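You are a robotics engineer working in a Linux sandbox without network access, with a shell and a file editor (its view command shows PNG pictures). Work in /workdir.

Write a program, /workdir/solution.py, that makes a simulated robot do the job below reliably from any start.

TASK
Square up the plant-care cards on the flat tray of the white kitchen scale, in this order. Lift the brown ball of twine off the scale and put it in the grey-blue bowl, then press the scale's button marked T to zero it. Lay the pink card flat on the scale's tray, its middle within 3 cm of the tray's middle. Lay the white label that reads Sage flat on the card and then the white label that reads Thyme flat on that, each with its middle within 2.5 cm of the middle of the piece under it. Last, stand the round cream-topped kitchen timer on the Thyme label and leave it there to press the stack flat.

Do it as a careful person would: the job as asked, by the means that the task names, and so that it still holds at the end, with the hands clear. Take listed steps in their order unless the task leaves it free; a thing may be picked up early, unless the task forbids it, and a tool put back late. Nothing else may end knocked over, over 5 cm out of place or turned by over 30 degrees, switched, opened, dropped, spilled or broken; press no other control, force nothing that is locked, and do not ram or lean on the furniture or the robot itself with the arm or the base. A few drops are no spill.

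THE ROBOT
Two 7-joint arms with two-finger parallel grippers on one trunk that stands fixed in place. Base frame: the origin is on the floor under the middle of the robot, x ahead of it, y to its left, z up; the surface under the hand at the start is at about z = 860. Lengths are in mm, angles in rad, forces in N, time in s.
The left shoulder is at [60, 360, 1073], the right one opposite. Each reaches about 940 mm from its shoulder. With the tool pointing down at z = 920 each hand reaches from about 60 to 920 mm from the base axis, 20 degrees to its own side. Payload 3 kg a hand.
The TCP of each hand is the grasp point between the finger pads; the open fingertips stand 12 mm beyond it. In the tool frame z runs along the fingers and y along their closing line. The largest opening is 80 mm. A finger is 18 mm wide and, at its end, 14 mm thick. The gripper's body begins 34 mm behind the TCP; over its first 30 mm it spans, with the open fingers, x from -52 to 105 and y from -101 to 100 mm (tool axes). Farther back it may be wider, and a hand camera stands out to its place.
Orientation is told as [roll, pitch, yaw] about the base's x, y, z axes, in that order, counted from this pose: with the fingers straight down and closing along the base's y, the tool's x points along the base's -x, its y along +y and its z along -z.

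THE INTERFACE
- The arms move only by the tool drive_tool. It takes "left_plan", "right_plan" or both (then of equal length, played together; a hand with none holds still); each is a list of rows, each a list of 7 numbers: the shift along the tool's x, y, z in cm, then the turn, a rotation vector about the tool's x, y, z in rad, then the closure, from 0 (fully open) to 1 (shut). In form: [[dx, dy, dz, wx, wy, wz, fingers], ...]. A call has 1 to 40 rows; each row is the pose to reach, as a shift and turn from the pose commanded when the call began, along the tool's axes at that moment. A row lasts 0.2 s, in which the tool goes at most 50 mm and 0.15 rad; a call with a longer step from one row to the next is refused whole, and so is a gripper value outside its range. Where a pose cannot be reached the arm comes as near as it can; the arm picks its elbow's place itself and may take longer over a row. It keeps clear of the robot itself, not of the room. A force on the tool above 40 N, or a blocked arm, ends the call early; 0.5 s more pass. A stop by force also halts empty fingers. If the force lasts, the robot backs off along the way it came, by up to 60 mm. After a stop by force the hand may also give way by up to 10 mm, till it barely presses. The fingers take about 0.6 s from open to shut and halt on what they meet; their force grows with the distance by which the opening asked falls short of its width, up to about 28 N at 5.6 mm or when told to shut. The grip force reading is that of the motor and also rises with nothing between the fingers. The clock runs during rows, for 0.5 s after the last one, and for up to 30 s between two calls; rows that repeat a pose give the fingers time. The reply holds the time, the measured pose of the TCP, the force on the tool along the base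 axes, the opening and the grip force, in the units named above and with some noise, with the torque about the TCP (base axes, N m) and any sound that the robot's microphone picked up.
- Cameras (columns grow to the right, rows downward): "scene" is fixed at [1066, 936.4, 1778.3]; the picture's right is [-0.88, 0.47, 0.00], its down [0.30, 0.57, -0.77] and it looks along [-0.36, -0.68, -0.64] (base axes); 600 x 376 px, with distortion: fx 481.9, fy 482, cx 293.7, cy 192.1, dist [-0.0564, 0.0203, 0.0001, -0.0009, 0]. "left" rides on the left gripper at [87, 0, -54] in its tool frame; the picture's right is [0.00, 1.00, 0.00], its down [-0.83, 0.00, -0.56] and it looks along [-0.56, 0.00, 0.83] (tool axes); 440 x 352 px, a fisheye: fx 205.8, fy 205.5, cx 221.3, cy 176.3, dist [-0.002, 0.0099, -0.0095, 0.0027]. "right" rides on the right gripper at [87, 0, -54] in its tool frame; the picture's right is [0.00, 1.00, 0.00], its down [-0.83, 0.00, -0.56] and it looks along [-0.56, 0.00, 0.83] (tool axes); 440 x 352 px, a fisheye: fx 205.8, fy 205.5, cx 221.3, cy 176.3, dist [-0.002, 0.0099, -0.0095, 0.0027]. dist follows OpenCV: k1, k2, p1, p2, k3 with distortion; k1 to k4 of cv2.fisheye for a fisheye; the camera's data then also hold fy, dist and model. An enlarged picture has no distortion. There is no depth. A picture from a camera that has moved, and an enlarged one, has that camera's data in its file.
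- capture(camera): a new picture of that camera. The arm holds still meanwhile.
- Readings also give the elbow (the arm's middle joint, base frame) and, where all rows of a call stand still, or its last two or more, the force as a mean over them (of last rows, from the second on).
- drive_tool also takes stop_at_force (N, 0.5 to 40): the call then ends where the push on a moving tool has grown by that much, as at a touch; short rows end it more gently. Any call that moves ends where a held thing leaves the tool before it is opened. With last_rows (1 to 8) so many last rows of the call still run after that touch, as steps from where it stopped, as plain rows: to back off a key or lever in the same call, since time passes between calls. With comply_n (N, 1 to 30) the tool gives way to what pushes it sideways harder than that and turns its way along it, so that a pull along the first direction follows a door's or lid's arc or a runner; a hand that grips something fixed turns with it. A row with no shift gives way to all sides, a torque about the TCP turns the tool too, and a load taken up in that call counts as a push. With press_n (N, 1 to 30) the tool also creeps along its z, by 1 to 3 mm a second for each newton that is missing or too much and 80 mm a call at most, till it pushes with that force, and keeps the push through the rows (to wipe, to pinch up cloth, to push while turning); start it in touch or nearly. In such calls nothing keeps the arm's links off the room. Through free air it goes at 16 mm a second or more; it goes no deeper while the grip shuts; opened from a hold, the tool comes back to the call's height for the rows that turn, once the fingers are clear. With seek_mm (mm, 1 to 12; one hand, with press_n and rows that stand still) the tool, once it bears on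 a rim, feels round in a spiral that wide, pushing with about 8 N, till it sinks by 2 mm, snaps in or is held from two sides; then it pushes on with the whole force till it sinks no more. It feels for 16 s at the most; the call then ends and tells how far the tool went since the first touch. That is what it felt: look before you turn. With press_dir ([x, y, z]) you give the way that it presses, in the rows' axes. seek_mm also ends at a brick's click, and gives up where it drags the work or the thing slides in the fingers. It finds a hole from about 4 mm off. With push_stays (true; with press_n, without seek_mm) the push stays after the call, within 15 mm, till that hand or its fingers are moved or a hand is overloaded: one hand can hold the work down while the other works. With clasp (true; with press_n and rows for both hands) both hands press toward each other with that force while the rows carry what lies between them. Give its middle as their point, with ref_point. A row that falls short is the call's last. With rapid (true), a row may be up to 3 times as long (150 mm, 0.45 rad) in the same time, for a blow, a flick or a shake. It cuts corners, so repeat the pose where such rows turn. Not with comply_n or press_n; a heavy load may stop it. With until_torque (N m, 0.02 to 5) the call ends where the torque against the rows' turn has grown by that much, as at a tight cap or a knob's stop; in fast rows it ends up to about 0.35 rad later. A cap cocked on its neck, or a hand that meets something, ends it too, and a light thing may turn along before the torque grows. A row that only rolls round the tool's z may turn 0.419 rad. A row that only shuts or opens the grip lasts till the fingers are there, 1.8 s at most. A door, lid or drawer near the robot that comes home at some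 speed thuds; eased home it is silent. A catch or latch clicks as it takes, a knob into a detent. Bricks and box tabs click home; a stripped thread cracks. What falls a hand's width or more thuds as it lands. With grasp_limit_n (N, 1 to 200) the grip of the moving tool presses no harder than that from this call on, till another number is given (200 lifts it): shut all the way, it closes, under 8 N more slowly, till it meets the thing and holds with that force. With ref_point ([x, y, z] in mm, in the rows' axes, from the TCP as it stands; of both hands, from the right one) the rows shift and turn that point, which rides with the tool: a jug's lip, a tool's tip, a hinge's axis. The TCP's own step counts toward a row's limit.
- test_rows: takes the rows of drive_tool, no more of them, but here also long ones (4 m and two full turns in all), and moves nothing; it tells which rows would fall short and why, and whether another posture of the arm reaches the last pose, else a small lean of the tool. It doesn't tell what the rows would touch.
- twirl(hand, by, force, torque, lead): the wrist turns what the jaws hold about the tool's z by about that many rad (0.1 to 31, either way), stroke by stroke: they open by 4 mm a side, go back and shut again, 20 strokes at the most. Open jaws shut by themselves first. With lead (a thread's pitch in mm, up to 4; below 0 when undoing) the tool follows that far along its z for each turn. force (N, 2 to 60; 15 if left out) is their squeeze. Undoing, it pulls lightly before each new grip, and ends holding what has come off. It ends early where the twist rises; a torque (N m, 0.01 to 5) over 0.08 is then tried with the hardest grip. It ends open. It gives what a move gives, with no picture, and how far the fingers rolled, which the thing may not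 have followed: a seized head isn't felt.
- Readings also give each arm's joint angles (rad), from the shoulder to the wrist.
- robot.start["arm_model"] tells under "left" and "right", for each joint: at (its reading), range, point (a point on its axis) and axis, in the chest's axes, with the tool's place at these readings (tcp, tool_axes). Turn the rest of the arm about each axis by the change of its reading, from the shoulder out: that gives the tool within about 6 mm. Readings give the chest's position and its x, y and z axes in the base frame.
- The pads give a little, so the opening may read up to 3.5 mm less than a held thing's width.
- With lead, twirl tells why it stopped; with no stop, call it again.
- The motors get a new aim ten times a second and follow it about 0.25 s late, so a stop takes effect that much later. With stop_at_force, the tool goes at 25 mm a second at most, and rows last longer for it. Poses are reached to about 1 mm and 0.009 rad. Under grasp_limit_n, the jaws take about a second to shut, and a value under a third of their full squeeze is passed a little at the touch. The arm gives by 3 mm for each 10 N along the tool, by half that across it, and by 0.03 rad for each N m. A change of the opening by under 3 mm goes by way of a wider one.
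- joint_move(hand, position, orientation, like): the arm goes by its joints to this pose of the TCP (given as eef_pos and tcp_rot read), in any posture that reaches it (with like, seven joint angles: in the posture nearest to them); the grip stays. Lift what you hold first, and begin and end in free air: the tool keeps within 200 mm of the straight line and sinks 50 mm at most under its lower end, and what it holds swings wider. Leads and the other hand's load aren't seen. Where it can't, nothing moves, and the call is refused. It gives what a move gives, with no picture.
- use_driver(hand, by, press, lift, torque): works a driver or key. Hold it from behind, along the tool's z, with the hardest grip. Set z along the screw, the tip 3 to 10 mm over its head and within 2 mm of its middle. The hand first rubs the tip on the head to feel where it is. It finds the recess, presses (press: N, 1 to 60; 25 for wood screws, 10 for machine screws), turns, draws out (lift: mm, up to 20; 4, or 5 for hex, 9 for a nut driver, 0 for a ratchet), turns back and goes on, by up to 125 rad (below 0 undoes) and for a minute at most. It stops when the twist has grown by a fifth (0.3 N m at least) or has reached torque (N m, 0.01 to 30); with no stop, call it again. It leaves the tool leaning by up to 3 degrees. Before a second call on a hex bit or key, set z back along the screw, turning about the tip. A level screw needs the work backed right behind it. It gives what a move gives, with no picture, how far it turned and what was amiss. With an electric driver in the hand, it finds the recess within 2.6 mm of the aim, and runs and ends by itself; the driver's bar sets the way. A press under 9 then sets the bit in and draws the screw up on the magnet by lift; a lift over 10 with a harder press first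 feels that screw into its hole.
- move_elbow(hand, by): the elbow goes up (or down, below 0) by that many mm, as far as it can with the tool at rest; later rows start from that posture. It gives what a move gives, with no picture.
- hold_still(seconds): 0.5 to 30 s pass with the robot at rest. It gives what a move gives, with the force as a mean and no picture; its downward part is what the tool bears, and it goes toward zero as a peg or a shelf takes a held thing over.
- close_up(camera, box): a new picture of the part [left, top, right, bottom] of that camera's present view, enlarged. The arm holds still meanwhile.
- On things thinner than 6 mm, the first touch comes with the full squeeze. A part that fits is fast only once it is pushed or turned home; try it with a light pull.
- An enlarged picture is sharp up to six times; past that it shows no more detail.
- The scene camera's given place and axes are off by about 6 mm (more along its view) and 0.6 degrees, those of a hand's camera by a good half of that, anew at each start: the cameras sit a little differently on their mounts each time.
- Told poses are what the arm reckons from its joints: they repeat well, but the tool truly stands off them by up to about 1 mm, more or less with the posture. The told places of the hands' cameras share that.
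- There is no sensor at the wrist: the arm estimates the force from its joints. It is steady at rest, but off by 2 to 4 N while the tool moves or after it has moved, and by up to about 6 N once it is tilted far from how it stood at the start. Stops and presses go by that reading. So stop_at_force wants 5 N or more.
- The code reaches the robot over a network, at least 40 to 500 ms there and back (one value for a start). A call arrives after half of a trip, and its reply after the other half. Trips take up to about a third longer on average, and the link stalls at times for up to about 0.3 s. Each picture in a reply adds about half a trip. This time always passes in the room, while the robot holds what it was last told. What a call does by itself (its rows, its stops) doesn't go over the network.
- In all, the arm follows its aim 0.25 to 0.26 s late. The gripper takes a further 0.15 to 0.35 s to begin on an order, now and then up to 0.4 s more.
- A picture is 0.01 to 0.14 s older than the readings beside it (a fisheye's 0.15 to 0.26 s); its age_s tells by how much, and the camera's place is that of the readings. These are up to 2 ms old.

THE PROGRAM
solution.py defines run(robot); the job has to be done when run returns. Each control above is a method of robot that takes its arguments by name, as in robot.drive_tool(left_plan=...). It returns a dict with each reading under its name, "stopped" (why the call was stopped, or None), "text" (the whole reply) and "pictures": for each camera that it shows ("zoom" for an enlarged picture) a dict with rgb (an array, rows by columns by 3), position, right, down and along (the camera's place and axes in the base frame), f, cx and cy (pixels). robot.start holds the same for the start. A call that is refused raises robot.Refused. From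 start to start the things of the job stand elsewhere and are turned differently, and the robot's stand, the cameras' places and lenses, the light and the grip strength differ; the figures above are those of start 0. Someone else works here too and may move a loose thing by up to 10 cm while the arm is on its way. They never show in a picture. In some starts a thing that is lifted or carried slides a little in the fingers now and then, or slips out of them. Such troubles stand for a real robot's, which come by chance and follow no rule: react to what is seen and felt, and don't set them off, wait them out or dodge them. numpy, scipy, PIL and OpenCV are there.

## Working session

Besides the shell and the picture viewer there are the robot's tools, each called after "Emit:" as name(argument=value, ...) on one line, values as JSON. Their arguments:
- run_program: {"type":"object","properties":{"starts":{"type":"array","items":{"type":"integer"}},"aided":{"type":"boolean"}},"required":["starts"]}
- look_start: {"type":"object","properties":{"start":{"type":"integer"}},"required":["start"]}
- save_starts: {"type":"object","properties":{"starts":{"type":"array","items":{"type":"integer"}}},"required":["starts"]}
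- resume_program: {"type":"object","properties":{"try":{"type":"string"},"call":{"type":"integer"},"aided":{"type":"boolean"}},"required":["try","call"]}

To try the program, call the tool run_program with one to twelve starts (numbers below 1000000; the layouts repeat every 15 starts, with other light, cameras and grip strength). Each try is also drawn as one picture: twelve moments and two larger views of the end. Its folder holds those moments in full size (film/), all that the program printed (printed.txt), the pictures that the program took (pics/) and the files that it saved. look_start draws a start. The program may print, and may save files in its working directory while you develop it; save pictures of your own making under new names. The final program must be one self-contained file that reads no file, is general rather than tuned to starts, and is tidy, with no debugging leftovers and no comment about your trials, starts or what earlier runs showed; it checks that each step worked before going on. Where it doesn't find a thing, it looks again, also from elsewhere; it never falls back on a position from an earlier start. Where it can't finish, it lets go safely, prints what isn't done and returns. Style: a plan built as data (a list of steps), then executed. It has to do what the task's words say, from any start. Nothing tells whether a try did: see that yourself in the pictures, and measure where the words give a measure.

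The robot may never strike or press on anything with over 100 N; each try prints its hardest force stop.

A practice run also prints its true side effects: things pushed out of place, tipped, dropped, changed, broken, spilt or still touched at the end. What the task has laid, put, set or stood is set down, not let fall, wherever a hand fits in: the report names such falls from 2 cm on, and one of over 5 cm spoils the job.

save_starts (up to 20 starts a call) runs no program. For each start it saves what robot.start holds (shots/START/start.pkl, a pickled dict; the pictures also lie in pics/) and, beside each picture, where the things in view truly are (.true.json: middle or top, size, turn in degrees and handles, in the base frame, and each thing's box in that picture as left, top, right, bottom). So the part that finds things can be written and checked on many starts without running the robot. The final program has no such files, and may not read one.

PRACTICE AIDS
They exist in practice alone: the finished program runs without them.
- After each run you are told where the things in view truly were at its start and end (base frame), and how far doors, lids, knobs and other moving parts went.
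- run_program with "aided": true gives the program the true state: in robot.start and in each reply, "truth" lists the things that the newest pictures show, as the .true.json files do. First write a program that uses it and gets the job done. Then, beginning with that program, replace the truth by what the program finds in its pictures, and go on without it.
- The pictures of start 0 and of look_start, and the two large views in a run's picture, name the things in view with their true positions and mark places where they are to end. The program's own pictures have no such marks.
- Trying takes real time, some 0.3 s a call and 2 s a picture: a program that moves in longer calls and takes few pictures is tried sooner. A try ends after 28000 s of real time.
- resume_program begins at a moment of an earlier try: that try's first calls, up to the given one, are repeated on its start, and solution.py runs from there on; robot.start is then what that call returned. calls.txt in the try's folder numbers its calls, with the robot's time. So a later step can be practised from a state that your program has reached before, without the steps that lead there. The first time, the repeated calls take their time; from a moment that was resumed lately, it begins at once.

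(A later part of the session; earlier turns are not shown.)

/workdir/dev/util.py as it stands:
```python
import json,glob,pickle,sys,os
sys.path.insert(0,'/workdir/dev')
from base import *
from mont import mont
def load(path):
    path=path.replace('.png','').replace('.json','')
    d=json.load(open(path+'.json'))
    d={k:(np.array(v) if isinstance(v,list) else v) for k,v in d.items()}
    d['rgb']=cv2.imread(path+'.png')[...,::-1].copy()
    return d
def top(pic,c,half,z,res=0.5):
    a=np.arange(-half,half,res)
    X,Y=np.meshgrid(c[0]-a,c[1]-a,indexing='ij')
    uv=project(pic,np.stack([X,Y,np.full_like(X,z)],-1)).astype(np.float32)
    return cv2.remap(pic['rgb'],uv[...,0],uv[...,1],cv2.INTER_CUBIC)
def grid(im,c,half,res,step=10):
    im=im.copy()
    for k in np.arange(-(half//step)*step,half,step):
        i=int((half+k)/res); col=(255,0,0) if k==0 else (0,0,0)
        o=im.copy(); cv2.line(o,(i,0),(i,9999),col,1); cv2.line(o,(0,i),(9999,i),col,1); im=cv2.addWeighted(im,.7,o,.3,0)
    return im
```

Emit:
run_program(starts=[7,9,10,11,12,13,14,23,30])

```text
start 7: the program ran to its end; ended at 439 s after 200 calls; force stops 0; side effects: none; picture: runs/013_start7/film.png
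truly, at the start (base frame, mm): ball of twine middle [710.0, -60.0, 913.0], turned -90.0 degrees; soaking bowl middle [764.0, 165.0, 890.0], turned 148.0 degrees; kitchen scale tare button middle [604.0, -115.0, 879.0], slid to -0.0 (shut 0.0, open 2.0); index card middle [673.0, -292.0, 861.0], turned 0.0 degrees; kitchen scale pan top [708.0, -60.0, 878.0], turned -90.0 degrees; sage plant label middle [616.0, 239.0, 861.0], turned 0.0 degrees; thyme plant label middle [699.0, 457.0, 861.0], turned 0.0 degrees; kitchen timer middle [802.0, -217.0, 877.0], turned 34.0 degrees; kitchen scale middle [690.0, -60.0, 869.0], turned -90.0 degrees
truly, at the end (base frame, mm): ball of twine middle [753.0, 169.0, 899.0], turned -72.0 degrees; soaking bowl middle [764.0, 165.0, 890.0], turned 148.0 degrees; kitchen scale tare button middle [604.0, -115.0, 879.0], slid to -0.0 (shut 0.0, open 2.0); index card middle [707.0, -60.0, 879.0], turned -7.0 degrees; kitchen scale pan top [708.0, -60.0, 878.0], turned -90.0 degrees; sage plant label middle [706.0, -61.0, 880.0], turned -97.0 degrees; thyme plant label middle [707.0, -61.0, 882.0], turned -98.0 degrees; kitchen timer middle [721.0, -63.0, 900.0], turned 35.0 degrees; dial middle [721.0, -63.0, 931.0], turned to 0.0 degrees (shut 0.0, open 355.0); kitchen scale middle [690.0, -60.0, 869.0], turned -90.0 degrees
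truly, parts that move: kitchen scale tare button slides from 0 (shut) to 2 (open) mm: -0 at the start, -0 to 1.4 on the way, -0 at the end; dial turns from 0 (shut) to 355 (open) degrees: 0 at the start, 0 to 0 on the way, 0 at the end; wire vine sprig turns from 0 (shut) to 80 (open) degrees: 0 at the start, 0 to 0 on the way, 0 at the end; wire vine sprig turns from 0 (shut) to 80 (open) degrees: 0 at the start, 0 to 0 on the way, 0 at the end; wire vine sprig turns from 0 (shut) to 80 (open) degrees: 0 at the start, 0 to 0 on the way, 0 at the end; wire vine sprig turns from 0 (shut) to 80 (open) degrees: 0 at the start, 0 to 0 on the way, 0 at the end; wire vine sprig turns from 0 (shut) to 80 (open) degrees: 0 at the start, 0 to 0 on the way, 0 at the end; wire vine sprig turns from 0 (shut) to 80 (open) degrees: 0 at the start, 0 to 0 on the way, 0 at the end
While trying to lay the Thyme label on the Sage label: the fingers missed the Thyme label

start 9: the program ran to its end; ended at 378 s after 172 calls; force stops 0; side effects: none; picture: runs/013_start9/film.png
truly, at the start (base frame, mm): ball of twine middle [660.0, -110.0, 913.0], turned -90.0 degrees; soaking bowl middle [727.0, 144.0, 890.0], turned -103.0 degrees; kitchen scale tare button middle [554.0, -165.0, 879.0], slid to -0.0 (shut 0.0, open 2.0); index card middle [584.0, -248.0, 861.0], turned 0.0 degrees; kitchen scale pan top [658.0, -110.0, 878.0], turned -90.0 degrees; sage plant label middle [545.0, 61.0, 861.0], turned 0.0 degrees; thyme plant label middle [596.0, 347.0, 861.0], turned 0.0 degrees; kitchen timer middle [741.0, -372.0, 877.0], turned -46.0 degrees; kitchen scale middle [640.0, -110.0, 869.0], turned -90.0 degrees; dial middle [741.0, -372.0, 908.0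], turned to 0.0 degrees (shut 0.0, open 355.0)
truly, at the end (base frame, mm): ball of twine middle [718.0, 147.0, 899.0], turned -69.0 degrees; soaking bowl middle [727.0, 144.0, 890.0], turned -103.0 degrees; kitchen scale tare button middle [554.0, -165.0, 879.0], slid to -0.0 (shut 0.0, open 2.0); index card middle [651.0, -110.0, 879.0], turned -4.0 degrees; kitchen scale pan top [658.0, -110.0, 878.0], turned -90.0 degrees; sage plant label middle [650.0, -110.0, 880.0], turned 87.0 degrees; thyme plant label middle [650.0, -110.0, 882.0], turned 87.0 degrees; kitchen timer middle [642.0, -110.0, 900.0], turned -46.0 degrees; dial middle [642.0, -110.0, 931.0], turned to 0.0 degrees (shut 0.0, open 355.0); kitchen scale middle [640.0, -110.0, 869.0], turned -90.0 degrees; mini pumpkin middle [861.0, -410.0, 893.0], turned -166.0 degrees
truly, parts that move: kitchen scale tare button slides from 0 (shut) to 2 (open) mm: -0 at the start, -0 to 2 on the way, -0 at the end; dial turns from 0 (shut) to 355 (open) degrees: 0 at the start, 0 to 0 on the way, 0 at the end; wire vine sprig turns from 0 (shut) to 80 (open) degrees: 0 at the start, 0 to 0 on the way, 0 at the end; wire vine sprig turns from 0 (shut) to 80 (open) degrees: 0 at the start, 0 to 0 on the way, 0 at the end; wire vine sprig turns from 0 (shut) to 80 (open) degrees: 0 at the start, 0 to 0 on the way, 0 at the end; wire vine sprig turns from 0 (shut) to 80 (open) degrees: 0 at the start, 0 to 0 on the way, 0 at the end; wire vine sprig turns from 0 (shut) to 80 (open) degrees: 0 at the start, 0 to 0 on the way, 0 at the end; wire vine sprig turns from 0 (shut) to 80 (open) degrees: 0 at the start, 0 to 0 on the way, 0 at the end

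start 10: the program ran to its end; ended at 420 s after 187 calls; force stops 0; side effects: none; picture: runs/013_start10/film.png
truly, at the start (base frame, mm): ball of twine middle [710.0, -60.0, 913.0], turned -90.0 degrees; soaking bowl middle [779.0, 245.0, 890.0], turned -39.0 degrees; kitchen scale tare button middle [604.0, -115.0, 879.0], slid to -0.0 (shut 0.0, open 2.0); index card middle [653.0, -319.0, 861.0], turned 0.0 degrees; kitchen scale pan top [708.0, -60.0, 878.0], turned -90.0 degrees; sage plant label middle [622.0, 97.0, 861.0], turned 0.0 degrees; thyme plant label middle [619.0, 372.0, 861.0], turned 0.0 degrees; kitchen timer middle [806.0, -238.0, 877.0], turned 22.0 degrees; kitchen scale middle [690.0, -60.0, 869.0], turned -90.0 degrees
truly, at the end (base frame, mm): ball of twine middle [770.0, 248.0, 899.0], turned -66.0 degrees; soaking bowl middle [779.0, 245.0, 890.0], turned -39.0 degrees; kitchen scale tare button middle [604.0, -115.0, 879.0], slid to -0.0 (shut 0.0, open 2.0); index card middle [705.0, -61.0, 879.0], turned -1.0 degrees; kitchen scale pan top [708.0, -60.0, 878.0], turned -90.0 degrees; sage plant label middle [706.0, -60.0, 880.0], turned 90.0 degrees; thyme plant label middle [707.0, -58.0, 882.0], turned 90.0 degrees; kitchen timer middle [697.0, -60.0, 900.0], turned 22.0 degrees; dial middle [697.0, -60.0, 931.0], turned to 0.1 degrees (shut 0.0, open 355.0); kitchen scale middle [690.0, -60.0, 869.0], turned -90.0 degrees
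truly, parts that move: kitchen scale tare button slides from 0 (shut) to 2 (open) mm: -0 at the start, -0 to 1.5 on the way, -0 at the end; dial turns from 0 (shut) to 355 (open) degrees: 0 at the start, 0 to 0.1 on the way, 0.1 at the end; wire vine sprig turns from 0 (shut) to 80 (open) degrees: 0 at the start, 0 to 0 on the way, 0 at the end; wire vine sprig turns from 0 (shut) to 80 (open) degrees: 0 at the start, 0 to 0 on the way, 0 at the end; wire vine sprig turns from 0 (shut) to 80 (open) degrees: 0 at the start, 0 to 0 on the way, 0 at the end; wire vine sprig turns from 0 (shut) to 80 (open) degrees: 0 at the start, 0 to 0 on the way, 0 at the end; wire vine sprig turns from 0 (shut) to 80 (open) degrees: 0 at the start, 0 to 0 on the way, 0 at the end; wire vine sprig turns from 0 (shut) to 80 (open) degrees: 0 at the start, 0 to 0 on the way, 0 at the end

start 11: the program ran to its end; ended at 368 s after 186 calls; force stops 0; side effects: none; picture: runs/013_start11/film.png
truly, at the start (base frame, mm): ball of twine middle [710.0, -60.0, 913.0], turned -90.0 degrees; soaking bowl middle [818.0, 180.0, 890.0], turned 165.0 degrees; kitchen scale tare button middle [604.0, -115.0, 879.0], slid to -0.0 (shut 0.0, open 2.0); index card middle [700.0, -196.0, 861.0], turned 0.0 degrees; kitchen scale pan top [708.0, -60.0, 878.0], turned -90.0 degrees; sage plant label middle [625.0, 102.0, 861.0], turned 0.0 degrees; thyme plant label middle [624.0, 270.0, 861.0], turned 0.0 degrees; kitchen timer middle [831.0, -219.0, 877.0], turned -29.0 degrees; dial middle [831.0, -219.0, 908.0], turned to 0.0 degrees (shut 0.0, open 355.0); kitchen scale middle [690.0, -60.0, 869.0], turned -90.0 degrees; mini pumpkin middle [911.0, -360.0, 893.0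], turned -166.0 degrees; mini pumpkin middle [960.0, -190.0, 893.0], turned -27.0 degrees
truly, at the end (base frame, mm): ball of twine middle [809.0, 184.0, 899.0], turned -70.0 degrees; soaking bowl middle [818.0, 180.0, 890.0], turned 165.0 degrees; kitchen scale tare button middle [604.0, -115.0, 879.0], slid to -0.0 (shut 0.0, open 2.0); index card middle [707.0, -61.0, 879.0], turned -5.0 degrees; kitchen scale pan top [708.0, -60.0, 878.0], turned -90.0 degrees; sage plant label middle [709.0, -58.0, 880.0], turned 85.0 degrees; thyme plant label middle [709.0, -58.0, 882.0], turned 85.0 degrees; kitchen timer middle [698.0, -58.0, 900.0], turned -29.0 degrees; dial middle [698.0, -58.0, 931.0], turned to 0.0 degrees (shut 0.0, open 355.0); kitchen scale middle [690.0, -60.0, 869.0], turned -90.0 degrees
truly, parts that move: kitchen scale tare button slides from 0 (shut) to 2 (open) mm: -0 at the start, -0 to 1.4 on the way, -0 at the end; dial turns from 0 (shut) to 355 (open) degrees: 0 at the start, 0 to 0 on the way, 0 at the end; wire vine sprig turns from 0 (shut) to 80 (open) degrees: 0 at the start, 0 to 0 on the way, 0 at the end; wire vine sprig turns from 0 (shut) to 80 (open) degrees: 0 at the start, 0 to 0 on the way, 0 at the end; wire vine sprig turns from 0 (shut) to 80 (open) degrees: 0 at the start, 0 to 0 on the way, 0 at the end; wire vine sprig turns from 0 (shut) to 80 (open) degrees: 0 at the start, 0 to 0 on the way, 0 at the end; wire vine sprig turns from 0 (shut) to 80 (open) degrees: 0 at the start, 0 to 0 on the way, 0 at the end; wire vine sprig turns from 0 (shut) to 80 (open) degrees: 0 at the start, 0 to 0 on the way, 0 at the end

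start 12: the program ran to its end; ended at 491 s after 239 calls; force stops 0; side effects: none; picture: runs/013_start12/film.png
truly, at the start (base frame, mm): ball of twine middle [760.0, -10.0, 913.0], turned -90.0 degrees; soaking bowl middle [840.0, 180.0, 890.0], turned -90.0 degrees; kitchen scale tare button middle [654.0, -65.0, 879.0], slid to -0.0 (shut 0.0, open 2.0); index card middle [721.0, -177.0, 861.0], turned 0.0 degrees; kitchen scale pan top [758.0, -10.0, 878.0], turned -90.0 degrees; sage plant label middle [699.0, 289.0, 861.0], turned 0.0 degrees; thyme plant label middle [768.0, 379.0, 861.0], turned 0.0 degrees; kitchen timer middle [872.0, -172.0, 877.0], turned 135.0 degrees; dial middle [872.0, -172.0, 908.0], turned to 0.0 degrees (shut 0.0, open 355.0); kitchen scale middle [740.0, -10.0, 869.0], turned -90.0 degrees
truly, at the end (base frame, mm): ball of twine middle [832.0, 185.0, 899.0], turned -76.0 degrees; soaking bowl middle [840.0, 180.0, 890.0], turned -90.0 degrees; kitchen scale tare button middle [654.0, -65.0, 879.0], slid to -0.0 (shut 0.0, open 2.0); index card middle [748.0, -9.0, 879.0], turned -7.0 degrees; kitchen scale pan top [758.0, -10.0, 878.0], turned -90.0 degrees; sage plant label middle [749.0, -8.0, 880.0], turned 83.0 degrees; thyme plant label middle [750.0, -8.0, 882.0], turned 83.0 degrees; kitchen timer middle [740.0, -6.0, 900.0], turned 134.0 degrees
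truly, parts that move: kitchen scale tare button slides from 0 (shut) to 2 (open) mm: -0 at the start, -0 to 1.5 on the way, -0 at the end; dial turns from 0 (shut) to 355 (open) degrees: 0 at the start, 0 to 0 on the way, 0 at the end; wire vine sprig turns from 0 (shut) to 80 (open) degrees: 0 at the start, 0 to 0 on the way, 0 at the end; wire vine sprig turns from 0 (shut) to 80 (open) degrees: 0 at the start, 0 to 0 on the way, 0 at the end; wire vine sprig turns from 0 (shut) to 80 (open) degrees: 0 at the start, 0 to 0 on the way, 0 at the end; wire vine sprig turns from 0 (shut) to 80 (open) degrees: 0 at the start, 0 to 0 on the way, 0 at the end; wire vine sprig turns from 0 (shut) to 80 (open) degrees: 0 at the start, 0 to 0 on the way, 0 at the end; wire vine sprig turns from 0 (shut) to 80 (open) degrees: 0 at the start, 0 to 0 on the way, 0 at the end
While trying to lay the Sage label on the card: the fingers missed the Sage label

start 13: the program ran to its end; ended at 401 s after 190 calls; force stops 0; side effects: none; picture: runs/013_start13/film.png
truly, at the start (base frame, mm): ball of twine middle [710.0, -110.0, 913.0], turned -90.0 degrees; soaking bowl middle [798.0, 192.0, 890.0], turned -80.0 degrees; kitchen scale tare button middle [604.0, -165.0, 879.0], slid to -0.0 (shut 0.0, open 2.0); index card middle [635.0, -374.0, 861.0], turned 0.0 degrees; kitchen scale pan top [708.0, -110.0, 878.0], turned -90.0 degrees; sage plant label middle [598.0, 151.0, 861.0], turned 0.0 degrees; thyme plant label middle [622.0, 428.0, 861.0], turned 0.0 degrees; kitchen timer middle [767.0, -331.0, 877.0], turned -105.0 degrees; kitchen scale middle [690.0, -110.0, 869.0], turned -90.0 degrees; dial middle [767.0, -331.0, 908.0], turned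 to 0.0 degrees (shut 0.0, open 355.0)
truly, at the end (base frame, mm): ball of twine middle [785.0, 196.0, 899.0], turned -67.0 degrees; soaking bowl middle [798.0, 192.0, 890.0], turned -80.0 degrees; kitchen scale tare button middle [604.0, -165.0, 879.0], slid to -0.0 (shut 0.0, open 2.0); index card middle [708.0, -111.0, 879.0], turned 4.0 degrees; kitchen scale pan top [708.0, -110.0, 878.0], turned -90.0 degrees; sage plant label middle [707.0, -111.0, 880.0], turned -86.0 degrees; thyme plant label middle [709.0, -112.0, 882.0], turned -86.0 degrees; kitchen timer middle [724.0, -113.0, 900.0], turned -105.0 degrees; dial middle [724.0, -113.0, 931.0], turned to 0.0 degrees (shut 0.0, open 355.0); kitchen scale middle [690.0, -110.0, 869.0], turned -90.0 degrees
truly, parts that move: kitchen scale tare button slides from 0 (shut) to 2 (open) mm: -0 at the start, -0 to 1.6 on the way, -0 at the end; dial turns from 0 (shut) to 355 (open) degrees: 0 at the start, 0 to 0 on the way, 0 at the end; wire vine sprig turns from 0 (shut) to 80 (open) degrees: 0 at the start, 0 to 0 on the way, 0 at the end; wire vine sprig turns from 0 (shut) to 80 (open) degrees: 0 at the start, 0 to 0 on the way, 0 at the end; wire vine sprig turns from 0 (shut) to 80 (open) degrees: 0 at the start, 0 to 0 on the way, 0 at the end; wire vine sprig turns from 0 (shut) to 80 (open) degrees: 0 at the start, 0 to 0 on the way, 0 at the end; wire vine sprig turns from 0 (shut) to 80 (open) degrees: 0 at the start, 0 to 0 on the way, 0 at the end; wire vine sprig turns from 0 (shut) to 80 (open) degrees: 0 at the start, 0 to 0 on the way, 0 at the end

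start 14: the program ran to its end; ended at 452 s after 181 calls; force stops 0; side effects: none; picture: runs/013_start14/film.png
truly, at the start (base frame, mm): ball of twine middle [660.0, -110.0, 913.0], turned -90.0 degrees; soaking bowl middle [745.0, 188.0, 890.0], turned -119.0 degrees; kitchen scale tare button middle [554.0, -165.0, 879.0], slid to -0.0 (shut 0.0, open 2.0); index card middle [627.0, -342.0, 861.0], turned 0.0 degrees; kitchen scale pan top [658.0, -110.0, 878.0], turned -90.0 degrees; sage plant label middle [590.0, 70.0, 861.0], turned 0.0 degrees; thyme plant label middle [564.0, 206.0, 861.0], turned 0.0 degrees; kitchen timer middle [755.0, -372.0, 877.0], turned 126.0 degrees; kitchen scale middle [640.0, -110.0, 869.0], turned -90.0 degrees; dial middle [755.0, -372.0, 908.0], turned to 0.0 degrees (shut 0.0, open 355.0); mini pumpkin middle [861.0, -410.0, 893.0], turned -166.0 degrees; mini pumpkin middle [910.0, -240.0, 893.0], turned -27.0 degrees
truly, at the end (base frame, mm): ball of twine middle [735.0, 192.0, 899.0], turned -66.0 degrees; soaking bowl middle [745.0, 188.0, 890.0], turned -119.0 degrees; kitchen scale tare button middle [554.0, -165.0, 879.0], slid to -0.0 (shut 0.0, open 2.0); index card middle [650.0, -109.0, 879.0], turned -3.0 degrees; kitchen scale pan top [658.0, -110.0, 878.0], turned -90.0 degrees; sage plant label middle [651.0, -109.0, 880.0], turned 88.0 degrees; thyme plant label middle [652.0, -111.0, 882.0], turned 77.0 degrees; kitchen timer middle [645.0, -109.0, 900.0], turned 126.0 degrees; dial middle [645.0, -109.0, 931.0], turned to 0.0 degrees (shut 0.0, open 355.0); kitchen scale middle [640.0, -110.0, 869.0], turned -90.0 degrees; mini pumpkin middle [861.0, -410.0, 893.0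], turned -166.0 degrees
truly, parts that move: kitchen scale tare button slides from 0 (shut) to 2 (open) mm: -0 at the start, -0 to 1.5 on the way, -0 at the end; dial turns from 0 (shut) to 355 (open) degrees: 0 at the start, 0 to 0 on the way, 0 at the end; wire vine sprig turns from 0 (shut) to 80 (open) degrees: 0 at the start, 0 to 0 on the way, 0 at the end; wire vine sprig turns from 0 (shut) to 80 (open) degrees: 0 at the start, 0 to 0 on the way, 0 at the end; wire vine sprig turns from 0 (shut) to 80 (open) degrees: 0 at the start, 0 to 0 on the way, 0 at the end; wire vine sprig turns from 0 (shut) to 80 (open) degrees: 0 at the start, 0 to 0 on the way, 0 at the end; wire vine sprig turns from 0 (shut) to 80 (open) degrees: 0 at the start, 0 to 0 on the way, 0 at the end; wire vine sprig turns from 0 (shut) to 80 (open) degrees: 0 at the start, 0 to 0 on the way, 0 at the end

start 23: the program ran to its end; ended at 453 s after 190 calls; force stops 0; side effects: none; picture: runs/013_start23/film.png
truly, at the start (base frame, mm): ball of twine middle [760.0, -60.0, 913.0], turned -90.0 degrees; soaking bowl middle [776.0, 278.0, 890.0], turned -89.0 degrees; kitchen scale tare button middle [654.0, -115.0, 879.0], slid to -0.0 (shut 0.0, open 2.0); index card middle [739.0, -311.0, 861.0], turned 0.0 degrees; kitchen scale pan top [758.0, -60.0, 878.0], turned -90.0 degrees; sage plant label middle [690.0, 120.0, 861.0], turned 0.0 degrees; thyme plant label middle [757.0, 454.0, 861.0], turned 0.0 degrees; kitchen timer middle [773.0, -210.0, 877.0], turned 39.0 degrees; dial middle [773.0, -210.0, 908.0], turned to 0.0 degrees (shut 0.0, open 355.0); kitchen scale middle [740.0, -60.0, 869.0], turned -90.0 degrees
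truly, at the end (base frame, mm): ball of twine middle [757.0, 280.0, 899.0], turned -66.0 degrees; soaking bowl middle [776.0, 278.0, 890.0], turned -89.0 degrees; kitchen scale tare button middle [654.0, -115.0, 879.0], slid to -0.0 (shut 0.0, open 2.0); index card middle [756.0, -60.0, 879.0], turned 3.0 degrees; kitchen scale pan top [758.0, -60.0, 878.0], turned -90.0 degrees; sage plant label middle [753.0, -61.0, 880.0], turned -87.0 degrees; thyme plant label middle [753.0, -61.0, 882.0], turned -87.0 degrees; kitchen timer middle [766.0, -59.0, 900.0], turned 39.0 degrees
truly, parts that move: kitchen scale tare button slides from 0 (shut) to 2 (open) mm: -0 at the start, -0 to 1.5 on the way, -0 at the end; dial turns from 0 (shut) to 355 (open) degrees: 0 at the start, 0 to 0 on the way, 0 at the end; wire vine sprig turns from 0 (shut) to 80 (open) degrees: 0 at the start, 0 to 0 on the way, 0 at the end; wire vine sprig turns from 0 (shut) to 80 (open) degrees: 0 at the start, 0 to 0 on the way, 0 at the end; wire vine sprig turns from 0 (shut) to 80 (open) degrees: 0 at the start, 0 to 0 on the way, 0 at the end; wire vine sprig turns from 0 (shut) to 80 (open) degrees: 0 at the start, 0 to 0 on the way, 0 at the end; wire vine sprig turns from 0 (shut) to 80 (open) degrees: 0 at the start, 0 to 0 on the way, 0 at the end; wire vine sprig turns from 0 (shut) to 80 (open) degrees: 0 at the start, 0 to 0 on the way, 0 at the end

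start 30: the program ran to its end; ended at 422 s after 215 calls; force stops 0; side effects: none; picture: runs/013_start30/film.png
truly, at the start (base frame, mm): ball of twine middle [710.0, -60.0, 913.0], turned -90.0 degrees; soaking bowl middle [805.0, 149.0, 890.0], turned -165.0 degrees; kitchen scale tare button middle [604.0, -115.0, 879.0], slid to -0.0 (shut 0.0, open 2.0); index card middle [695.0, -253.0, 861.0], turned 0.0 degrees; kitchen scale pan top [708.0, -60.0, 878.0], turned -90.0 degrees; sage plant label middle [605.0, 100.0, 861.0], turned 0.0 degrees; thyme plant label middle [691.0, 334.0, 861.0], turned 0.0 degrees; kitchen timer middle [809.0, -301.0, 877.0], turned 170.0 degrees; dial middle [809.0, -301.0, 908.0], turned to 0.0 degrees (shut 0.0, open 355.0); kitchen scale middle [690.0, -60.0, 869.0], turned -90.0 degrees
truly, at the end (base frame, mm): ball of twine middle [795.0, 153.0, 899.0], turned -76.0 degrees; soaking bowl middle [805.0, 149.0, 890.0], turned -165.0 degrees; kitchen scale tare button middle [604.0, -115.0, 879.0], slid to -0.0 (shut 0.0, open 2.0); index card middle [704.0, -60.0, 879.0], turned 1.0 degrees; kitchen scale pan top [708.0, -60.0, 878.0], turned -90.0 degrees; sage plant label middle [704.0, -60.0, 880.0], turned 91.0 degrees; thyme plant label middle [705.0, -60.0, 882.0], turned 91.0 degrees; kitchen timer middle [695.0, -61.0, 900.0], turned 170.0 degrees; dial middle [695.0, -61.0, 931.0], turned to 0.0 degrees (shut 0.0, open 355.0); kitchen scale middle [690.0, -60.0, 869.0], turned -90.0 degrees
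truly, parts that move: kitchen scale tare button slides from 0 (shut) to 2 (open) mm: -0 at the start, -0 to 2 on the way, -0 at the end; dial turns from 0 (shut) to 355 (open) degrees: 0 at the start, 0 to 0 on the way, 0 at the end; wire vine sprig turns from 0 (shut) to 80 (open) degrees: 0 at the start, 0 to 0 on the way, 0 at the end; wire vine sprig turns from 0 (shut) to 80 (open) degrees: 0 at the start, 0 to 0 on the way, 0 at the end; wire vine sprig turns from 0 (shut) to 80 (open) degrees: 0 at the start, 0 to 0 on the way, 0 at the end; wire vine sprig turns from 0 (shut) to 80 (open) degrees: 0 at the start, 0 to 0 on the way, 0 at the end; wire vine sprig turns from 0 (shut) to 80 (open) degrees: 0 at the start, 0 to 0 on the way, 0 at the end; wire vine sprig turns from 0 (shut) to 80 (open) degrees: 0 at the start, 0 to 0 on the way, 0 at the end
While trying to lay the Thyme label on the Sage label: the fingers missed the Thyme label
```

```bash
cd /workdir && for s in 7 12 30; do echo == $s; sed -n '/Done: lay the card/,$p' runs/013_start$s/log.txt | cut -c1-220; done; grep -h "bowl under" runs/01[23]_*/log.txt
```

```text
== 7
Done: lay the card on the tray
    inspect Sage lead (615.4,238.6) yaw 89.7 base 860 s 9.32 -> (615.9,239.4) yaw 89.7 base 860 s 1.00 t 251.7 cpu 0.2
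    label_grip (Pose(xy=array([705.2, -60.4]), yaw=np.float64(-0.11990580779547422), base=860.0, score=0.0), ((33.5, 21.0), -1.5707963267948966, 38.0)) cpu 0.0
    touch exp 872.3 at [595.2 272.8 872.2] gap 56.0 t 260.1 cpu 0.0
    grip Sage label gap 37.4 f 11.0 at [595.  273.2 872. ] t 265.5 cpu 0.0
    label_way [([595.1, 273. , 908.3]), ([595.1, 273. , 908.3]), ([595.1, 273. , 908.3]), ([621.1,  25.2, 908.3]), ([621.1,  25.2, 908.3]), ([741. , -43.5, 908.3])] cpu 0.0
    touch exp 891.3 at [741.7 -44.1 891.1] gap 37.4 t 285.4 cpu 0.0
    inspect Sage lead (705.2,-60.4) yaw -6.9 base 878 s 0.00 -> (706.7,-61.1) yaw 352.7 base 878 s 1.00 t 293.4 cpu 0.2
Done: lay the Sage label on the card
    inspect Thyme lead (615.4,238.6) yaw 89.7 base 860 s 9.32 -> None t 297.0 cpu 0.2
    inspect Thyme lead (699.3,458.1) yaw 89.0 base 860 s 1.74 -> (699.0,457.3) yaw 89.7 base 860 s 1.00 t 300.8 cpu 0.3
    label_grip (Pose(xy=array([706.7, -61.1]), yaw=np.float64(6.156575648391613), base=860.0, score=0.0), ((0.0, 0.0), 3.141592653589793, 12.0)) cpu 0.0
    touch exp 872.3 at [699.7 457.7 872. ] gap 31.0 t 313.6 cpu 0.0
   ! grip Trouble('the fingers missed the Thyme label')
While trying to lay the Thyme label on the Sage label: the fingers missed the Thyme label
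    inspect Thyme lead (699.0,457.3) yaw 89.7 base 860 s 1.00 -> None t 327.9 cpu 0.2
    inspect Thyme lead (656.1,514.5) yaw 90.1 base 860 s 10.00 -> (656.3,514.1) yaw 90.1 base 860 s 1.00 t 330.8 cpu 0.2
    inspect Sage lead (706.7,-61.1) yaw 352.7 base 878 s 1.00 -> (706.9,-61.1) yaw 352.8 base 878 s 1.00 t 336.1 cpu 0.3
    inspect Thyme lead (656.3,514.1) yaw 90.1 base 860 s 1.00 -> (656.1,513.9) yaw 90.1 base 860 s 1.00 t 341.4 cpu 0.2
    label_grip (Pose(xy=array([706.9, -61.1]), yaw=np.float64(6.1569127000171715), base=860.0, score=0.0), ((0.0, 0.0), 3.141592653589793, 12.0)) cpu 0.0
    touch exp 872.3 at [656.2 514.2 872.2] gap 30.1 t 352.3 cpu 0.0
    grip Thyme label gap 11.2 f 12.3 at [656.8 513.4 872.5] t 357.8 cpu 0.0
    label_way [([656.1, 513.9, 908.3]), ([631.1, 513.9, 908.3]), ([631.1, 513.9, 908.3]), ([631.1,  25.2, 908.3]), ([631.1,  25.2, 908.3]), ([706.9, -61.1, 908.3])] cpu 0.0
    touch exp 893.3 at [706.8 -61.1 893.1] gap 11.2 t 384.8 cpu 0.0
    inspect Thyme lead (706.9,-61.1) yaw -367.2 base 878 s 0.00 -> (710.1,-62.1) yaw 352.4 base 878 s 0.93 t 395.6 cpu 0.2
Done: lay the Thyme label on the Sage label
    inspect timer lead (800.3,-216.9) yaw 0.0 base 860 s 1.00 -> (800.5,-216.7) yaw 0.0 base 860 s 1.00 t 404.0 cpu 0.1
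    grip timer gap 61.4 f 38.0 at [ 801.  -216.9  893.9] t 412.7 cpu 0.0
    touch exp 917.0 at [720.3 -62.9 916.8] gap 61.4 t 429.3 cpu 0.0
    inspect timer lead (720.0,-63.4) yaw 0.0 base 878 s 0.00 -> (722.9,-61.7) yaw 0.0 base 878 s 1.00 t 434.6 cpu 0.1
Done: stand the timer on the Thyme label
real 726 cpu 43
== 12
Done: lay the card on the tray
    inspect Sage lead (698.7,289.4) yaw 89.8 base 860 s 11.00 -> (699.7,289.9) yaw 90.0 base 860 s 1.00 t 315.1 cpu 0.2
    label_grip (Pose(xy=array([748. ,  -7.5]), yaw=np.float64(3.0214929070999172), base=860.0, score=0.0), ((33.5, 21.0), -1.5707963267948966, 38.0)) cpu 0.0
    touch exp 872.3 at [678.5 323.8 872.3] gap 56.0 t 322.9 cpu 0.0
   ! grip Trouble('the fingers missed the Sage label')
While trying to lay the Sage label on the card: the fingers missed the Sage label
    inspect Sage lead (699.7,289.9) yaw 90.0 base 860 s 1.00 -> None t 336.4 cpu 0.2
    inspect Sage lead (768.0,379.8) yaw 90.0 base 860 s 10.00 -> None t 339.6 cpu 0.2
    inspect Sage lead (657.6,200.8) yaw 93.5 base 860 s 9.78 -> (657.6,201.0) yaw 93.4 base 860 s 1.00 t 343.3 cpu 0.2
    inspect card lead (748.0,-7.5) yaw 173.1 base 878 s 1.00 -> (748.0,-7.7) yaw 173.1 base 878 s 1.00 t 350.9 cpu 0.2
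    inspect Sage lead (657.6,201.0) yaw 93.4 base 860 s 1.00 -> (657.6,201.0) yaw 93.4 base 860 s 1.00 t 358.4 cpu 0.2
    label_grip (Pose(xy=array([748. ,  -7.7]), yaw=np.float64(3.021249770407774), base=860.0, score=0.0), ((33.5, 21.0), -1.5707963267948966, 38.0)) cpu 0.0
    touch exp 872.3 at [634.6 233.1 872.1] gap 55.7 t 366.3 cpu 0.0
    grip Sage label gap 37.4 f 10.4 at [634.5 233.1 872.8] t 371.6 cpu 0.0
    label_way [([634.7, 233.2, 908.3]), ([712.3, -24.5, 908.3])] cpu 0.0
    touch exp 891.3 at [712.6 -24.8 891.1] gap 37.4 t 386.0 cpu 0.0
    inspect Sage lead (748.0,-7.7) yaw 173.1 base 878 s 0.00 -> (749.6,-7.5) yaw 173.4 base 878 s 0.99 t 395.3 cpu 0.2
Done: lay the Sage label on the card
    inspect Thyme lead (698.7,289.4) yaw 89.8 base 860 s 11.00 -> None t 399.0 cpu 0.2
    inspect Thyme lead (768.1,379.7) yaw 89.6 base 860 s 8.33 -> (768.2,379.9) yaw 90.1 base 860 s 1.00 t 402.1 cpu 0.2
    label_grip (Pose(xy=array([749.6,  -7.5]), yaw=np.float64(3.0260686958284264), base=860.0, score=0.0), ((0.0, 0.0), 3.141592653589793, 12.0)) cpu 0.0
    touch exp 872.3 at [768.2 379.8 872.2] gap 30.2 t 414.9 cpu 0.0
    grip Thyme label gap 11.3 f 11.9 at [768.3 379.4 872.9] t 420.3 cpu 0.0
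    label_way [([768.2, 379.9, 908.3]), ([707.7, 379.9, 908.3]), ([707.7, 379.9, 908.3]), ([707.7, 180.6, 908.3]), ([707.7, 180.6, 908.3]), ([749.6,  -7.5, 908.3])] cpu 0.0
    touch exp 893.3 at [749.6  -7.3 893.1] gap 11.3 t 441.5 cpu 0.0
    inspect Thyme lead (749.6,-7.5) yaw -186.6 base 878 s 0.00 -> (749.9,-7.6) yaw 173.3 base 878 s 0.92 t 448.3 cpu 0.2
Done: lay the Thyme label on the Sage label
    drive right t 456.9 [ 873.3 -174.4  995. ] goal [ 871.6 -170.7  995. ] ang 0.011 gap 29.9 F [ 0.4  1.1 -1.9]  []
    inspect timer lead (871.6,-170.7) yaw 0.0 base 860 s 1.00 -> (871.8,-170.5) yaw 0.0 base 860 s 1.00 t 456.9 cpu 0.1
    grip timer gap 61.5 f 41.9 at [ 872.  -170.5  894.1] t 465.1 cpu 0.0
    touch exp 917.0 at [739.8  -6.1 916.7] gap 61.5 t 481.0 cpu 0.0
    inspect timer lead (739.9,-6.4) yaw 0.0 base 878 s 0.00 -> (742.4,-3.4) yaw 0.0 base 878 s 0.99 t 486.4 cpu 0.1
Done: stand the timer on the Thyme label
real 822 cpu 46
== 30
Done: lay the card on the tray
    inspect Sage lead (691.0,332.9) yaw 89.9 base 860 s 11.00 -> None t 259.4 cpu 0.3
    inspect Sage lead (605.2,99.1) yaw 90.1 base 860 s 8.65 -> (605.6,99.4) yaw 90.1 base 860 s 1.00 t 263.2 cpu 0.2
    label_grip (Pose(xy=array([704. , -59.3]), yaw=np.float64(3.155413095627738), base=860.0, score=0.0), ((0.0, 0.0), 3.141592653589793, 12.0)) cpu 0.0
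    touch exp 872.3 at [605.7  99.7 872.2] gap 30.1 t 274.6 cpu 0.0
    grip Sage label gap 11.2 f 12.6 at [605.5  99.1 872.5] t 279.9 cpu 0.0
    label_way [([605.6,  99.4, 908.3]), ([704. , -59.3, 908.3])] cpu 0.0
    touch exp 891.3 at [704.4 -59.9 891.1] gap 11.2 t 293.0 cpu 0.0
    inspect Sage lead (704.0,-59.3) yaw -179.2 base 878 s 0.00 -> (704.6,-60.4) yaw 181.2 base 878 s 0.99 t 299.8 cpu 0.2
Done: lay the Sage label on the card
    inspect Thyme lead (691.0,332.9) yaw 89.9 base 860 s 11.00 -> (691.5,333.7) yaw 89.9 base 860 s 1.00 t 303.8 cpu 0.2
    label_grip (Pose(xy=array([704.6, -60.4]), yaw=np.float64(3.161947511818302), base=860.0, score=0.0), ((0.0, 0.0), 3.141592653589793, 12.0)) cpu 0.0
    touch exp 872.3 at [691.2 333.5 872.2] gap 30.2 t 315.1 cpu 0.0
   ! grip Trouble('the fingers missed the Thyme label')
While trying to lay the Thyme label on the Sage label: the fingers missed the Thyme label
    inspect Thyme lead (691.5,333.7) yaw 89.9 base 860 s 1.00 -> None t 328.3 cpu 0.2
    inspect Thyme lead (646.6,259.1) yaw 95.1 base 860 s 10.00 -> (647.1,259.5) yaw 95.1 base 860 s 1.00 t 331.0 cpu 0.2
    inspect Sage lead (704.6,-60.4) yaw 181.2 base 878 s 0.99 -> (704.6,-60.2) yaw 181.2 base 878 s 0.99 t 334.6 cpu 0.2
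    inspect Thyme lead (647.1,259.5) yaw 95.1 base 860 s 1.00 -> (646.9,259.5) yaw 95.1 base 860 s 1.00 t 338.2 cpu 0.2
    label_grip (Pose(xy=array([704.6, -60.2]), yaw=np.float64(3.161684931170848), base=860.0, score=0.0), ((0.0, 0.0), 3.141592653589793, 12.0)) cpu 0.0
    touch exp 872.3 at [647.  259.5 872.2] gap 30.0 t 349.2 cpu 0.0
    grip Thyme label gap 11.2 f 13.5 at [647.  259.9 872.7] t 354.6 cpu 0.0
    label_way [([646.9, 259.5, 908.3]), ([704.6, -60.2, 908.3])] cpu 0.0
    touch exp 893.3 at [705.4 -60.5 893. ] gap 11.2 t 370.8 cpu 0.0
    inspect Thyme lead (704.6,-60.2) yaw -178.8 base 878 s 0.00 -> (704.7,-60.9) yaw 181.2 base 878 s 0.90 t 377.3 cpu 0.2
Done: lay the Thyme label on the Sage label
    inspect timer lead (808.8,-300.4) yaw 0.0 base 860 s 0.99 -> (808.3,-300.8) yaw 0.0 base 860 s 1.00 t 385.0 cpu 0.1
    grip timer gap 61.4 f 43.2 at [ 808.6 -300.9  893.9] t 392.6 cpu 0.0
    touch exp 917.0 at [694.4 -60.7 916.8] gap 61.4 t 412.6 cpu 0.0
    inspect timer lead (694.7,-61.1) yaw 0.0 base 878 s 0.00 -> (697.3,-58.9) yaw 0.0 base 878 s 0.99 t 418.1 cpu 0.1
Done: stand the timer on the Thyme label
real 750 cpu 43
    bowl under ball (802.3,206.5) yaw 0.0 base 860 s 0.56
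    bowl under ball (788.4,211.5) yaw 0.0 base 860 s 0.59
    bowl under ball (801.1,162.6) yaw 0.0 base 860 s 0.56
    bowl under ball (804.1,122.3) yaw 0.0 base 860 s 0.57
    bowl under ball (696.7,176.5) yaw 0.0 base 860 s 0.61
    bowl under ball (777.5,159.8) yaw 0.0 base 860 s 0.54
    bowl under ball (780.4,244.9) yaw 0.0 base 860 s 0.59
    bowl under ball (819.4,181.1) yaw 0.0 base 860 s 0.57
    bowl under ball (841.0,180.1) yaw 0.0 base 860 s 0.58
    bowl under ball (801.1,192.3) yaw 0.0 base 860 s 0.59
    bowl under ball (747.4,188.4) yaw 0.0 base 860 s 0.58
    bowl under ball (775.9,277.8) yaw 0.0 base 860 s 0.59
    bowl under ball (806.0,148.3) yaw 0.0 base 860 s 0.57
    bowl under ball (764.8,164.8) yaw 0.0 base 860 s 0.60
    bowl under ball (727.4,143.9) yaw 0.0 base 860 s 0.56
```

View /workdir/runs/013_start14/film.png

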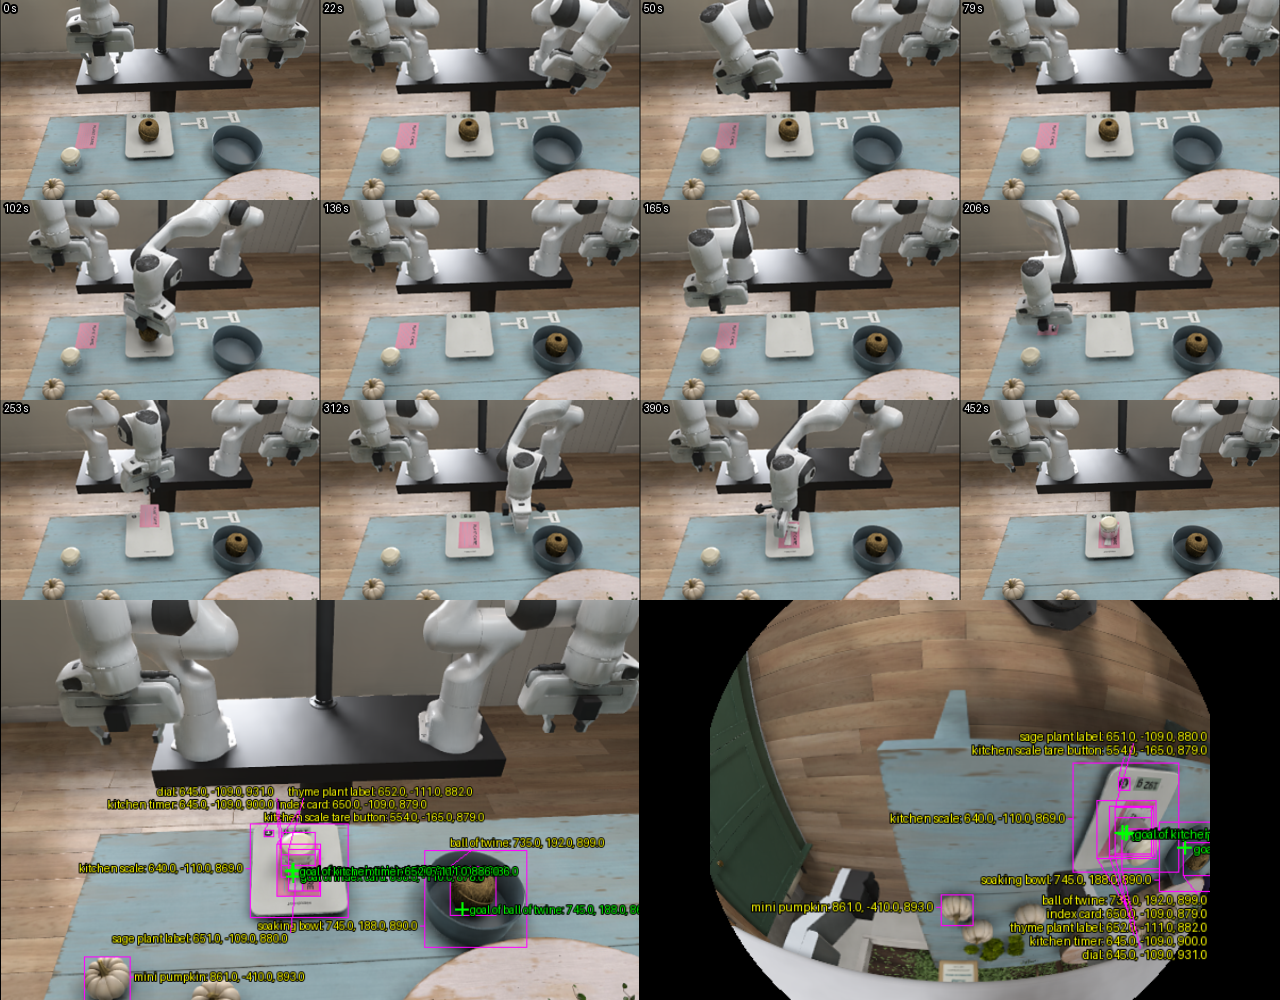

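```bash
cd /workdir && cat dev/lib.py dev/sub.py; ls runs/013_start14/pics | head -60; ls dev; nproc
```

```text
from util import *
import time
for f in sorted(glob.glob('/workdir/src/*.py')): exec(open(f).read())
np.set_printoptions(precision=1,suppress=True,linewidth=220)
def layouts():
    out=[]
    for s in range(15):
        T={}
        for f in glob.glob(f'/workdir/shots/{s}/pics/*.true.json'):
            for t in json.load(open(f))['things']: T[t['name']]=np.array(t.get('centre',t.get('top'))[:2])
        out.append(T)
    return out
class Fake:
    start=pickle.load(open('/workdir/shots/0/start.pkl','rb'))
def sub(path,pairs):
    s=open(path).read()
    for a,b in pairs:
        assert s.count(a)==1,(path,a,s.count(a))
        s=s.replace(a,b)
    open(path,'w').write(s)
def block(path,a,b,new):
    s=open(path).read(); i=s.index(a); j=s.index(b,i) if b else len(s)
    open(path,'w').write(s[:i]+new+s[j:])
000_left.json
000_left.png
000_right.json
000_right.png
000_scene.json
000_scene.png
003_left.json
003_left.png
006_left.json
006_left.png
009_left.json
009_left.png
011_left.json
011_left.png
014_left.json
014_left.png
016_left.json
016_left.png
020_right.json
020_right.png
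023_right.json
023_right.png
026_right.json
026_right.png
028_right.json
028_right.png
031_right.json
031_right.png
033_right.json
033_right.png
036_right.json
036_right.png
037_zoom.json
037_zoom.png
040_right.json
040_right.png
041_zoom.json
041_zoom.png
045_left.json
045_left.png
046_zoom.json
046_zoom.png
049_left.json
049_left.png
050_zoom.json
050_zoom.png
061_left.json
061_left.png
069_left.json
069_left.png
070_zoom.json
070_zoom.png
074_right.json
074_right.png
075_zoom.json
075_zoom.png
084_right.json
084_right.png
085_zoom.json
085_zoom.png
base.py
build.sh
e1.py
e2.py
e3.py
e4.py
e5.py
e6.py
k1.py
lib.py
log.py
m1.png
m2.png
mont.py
mounts.pkl
p1.py
sub.py
util.py
v1.py
v10.py
v2.py
v3.py
v4.py
v5.py
v6.py
v7.py
v8.py
v9.py
x1.py
2
```

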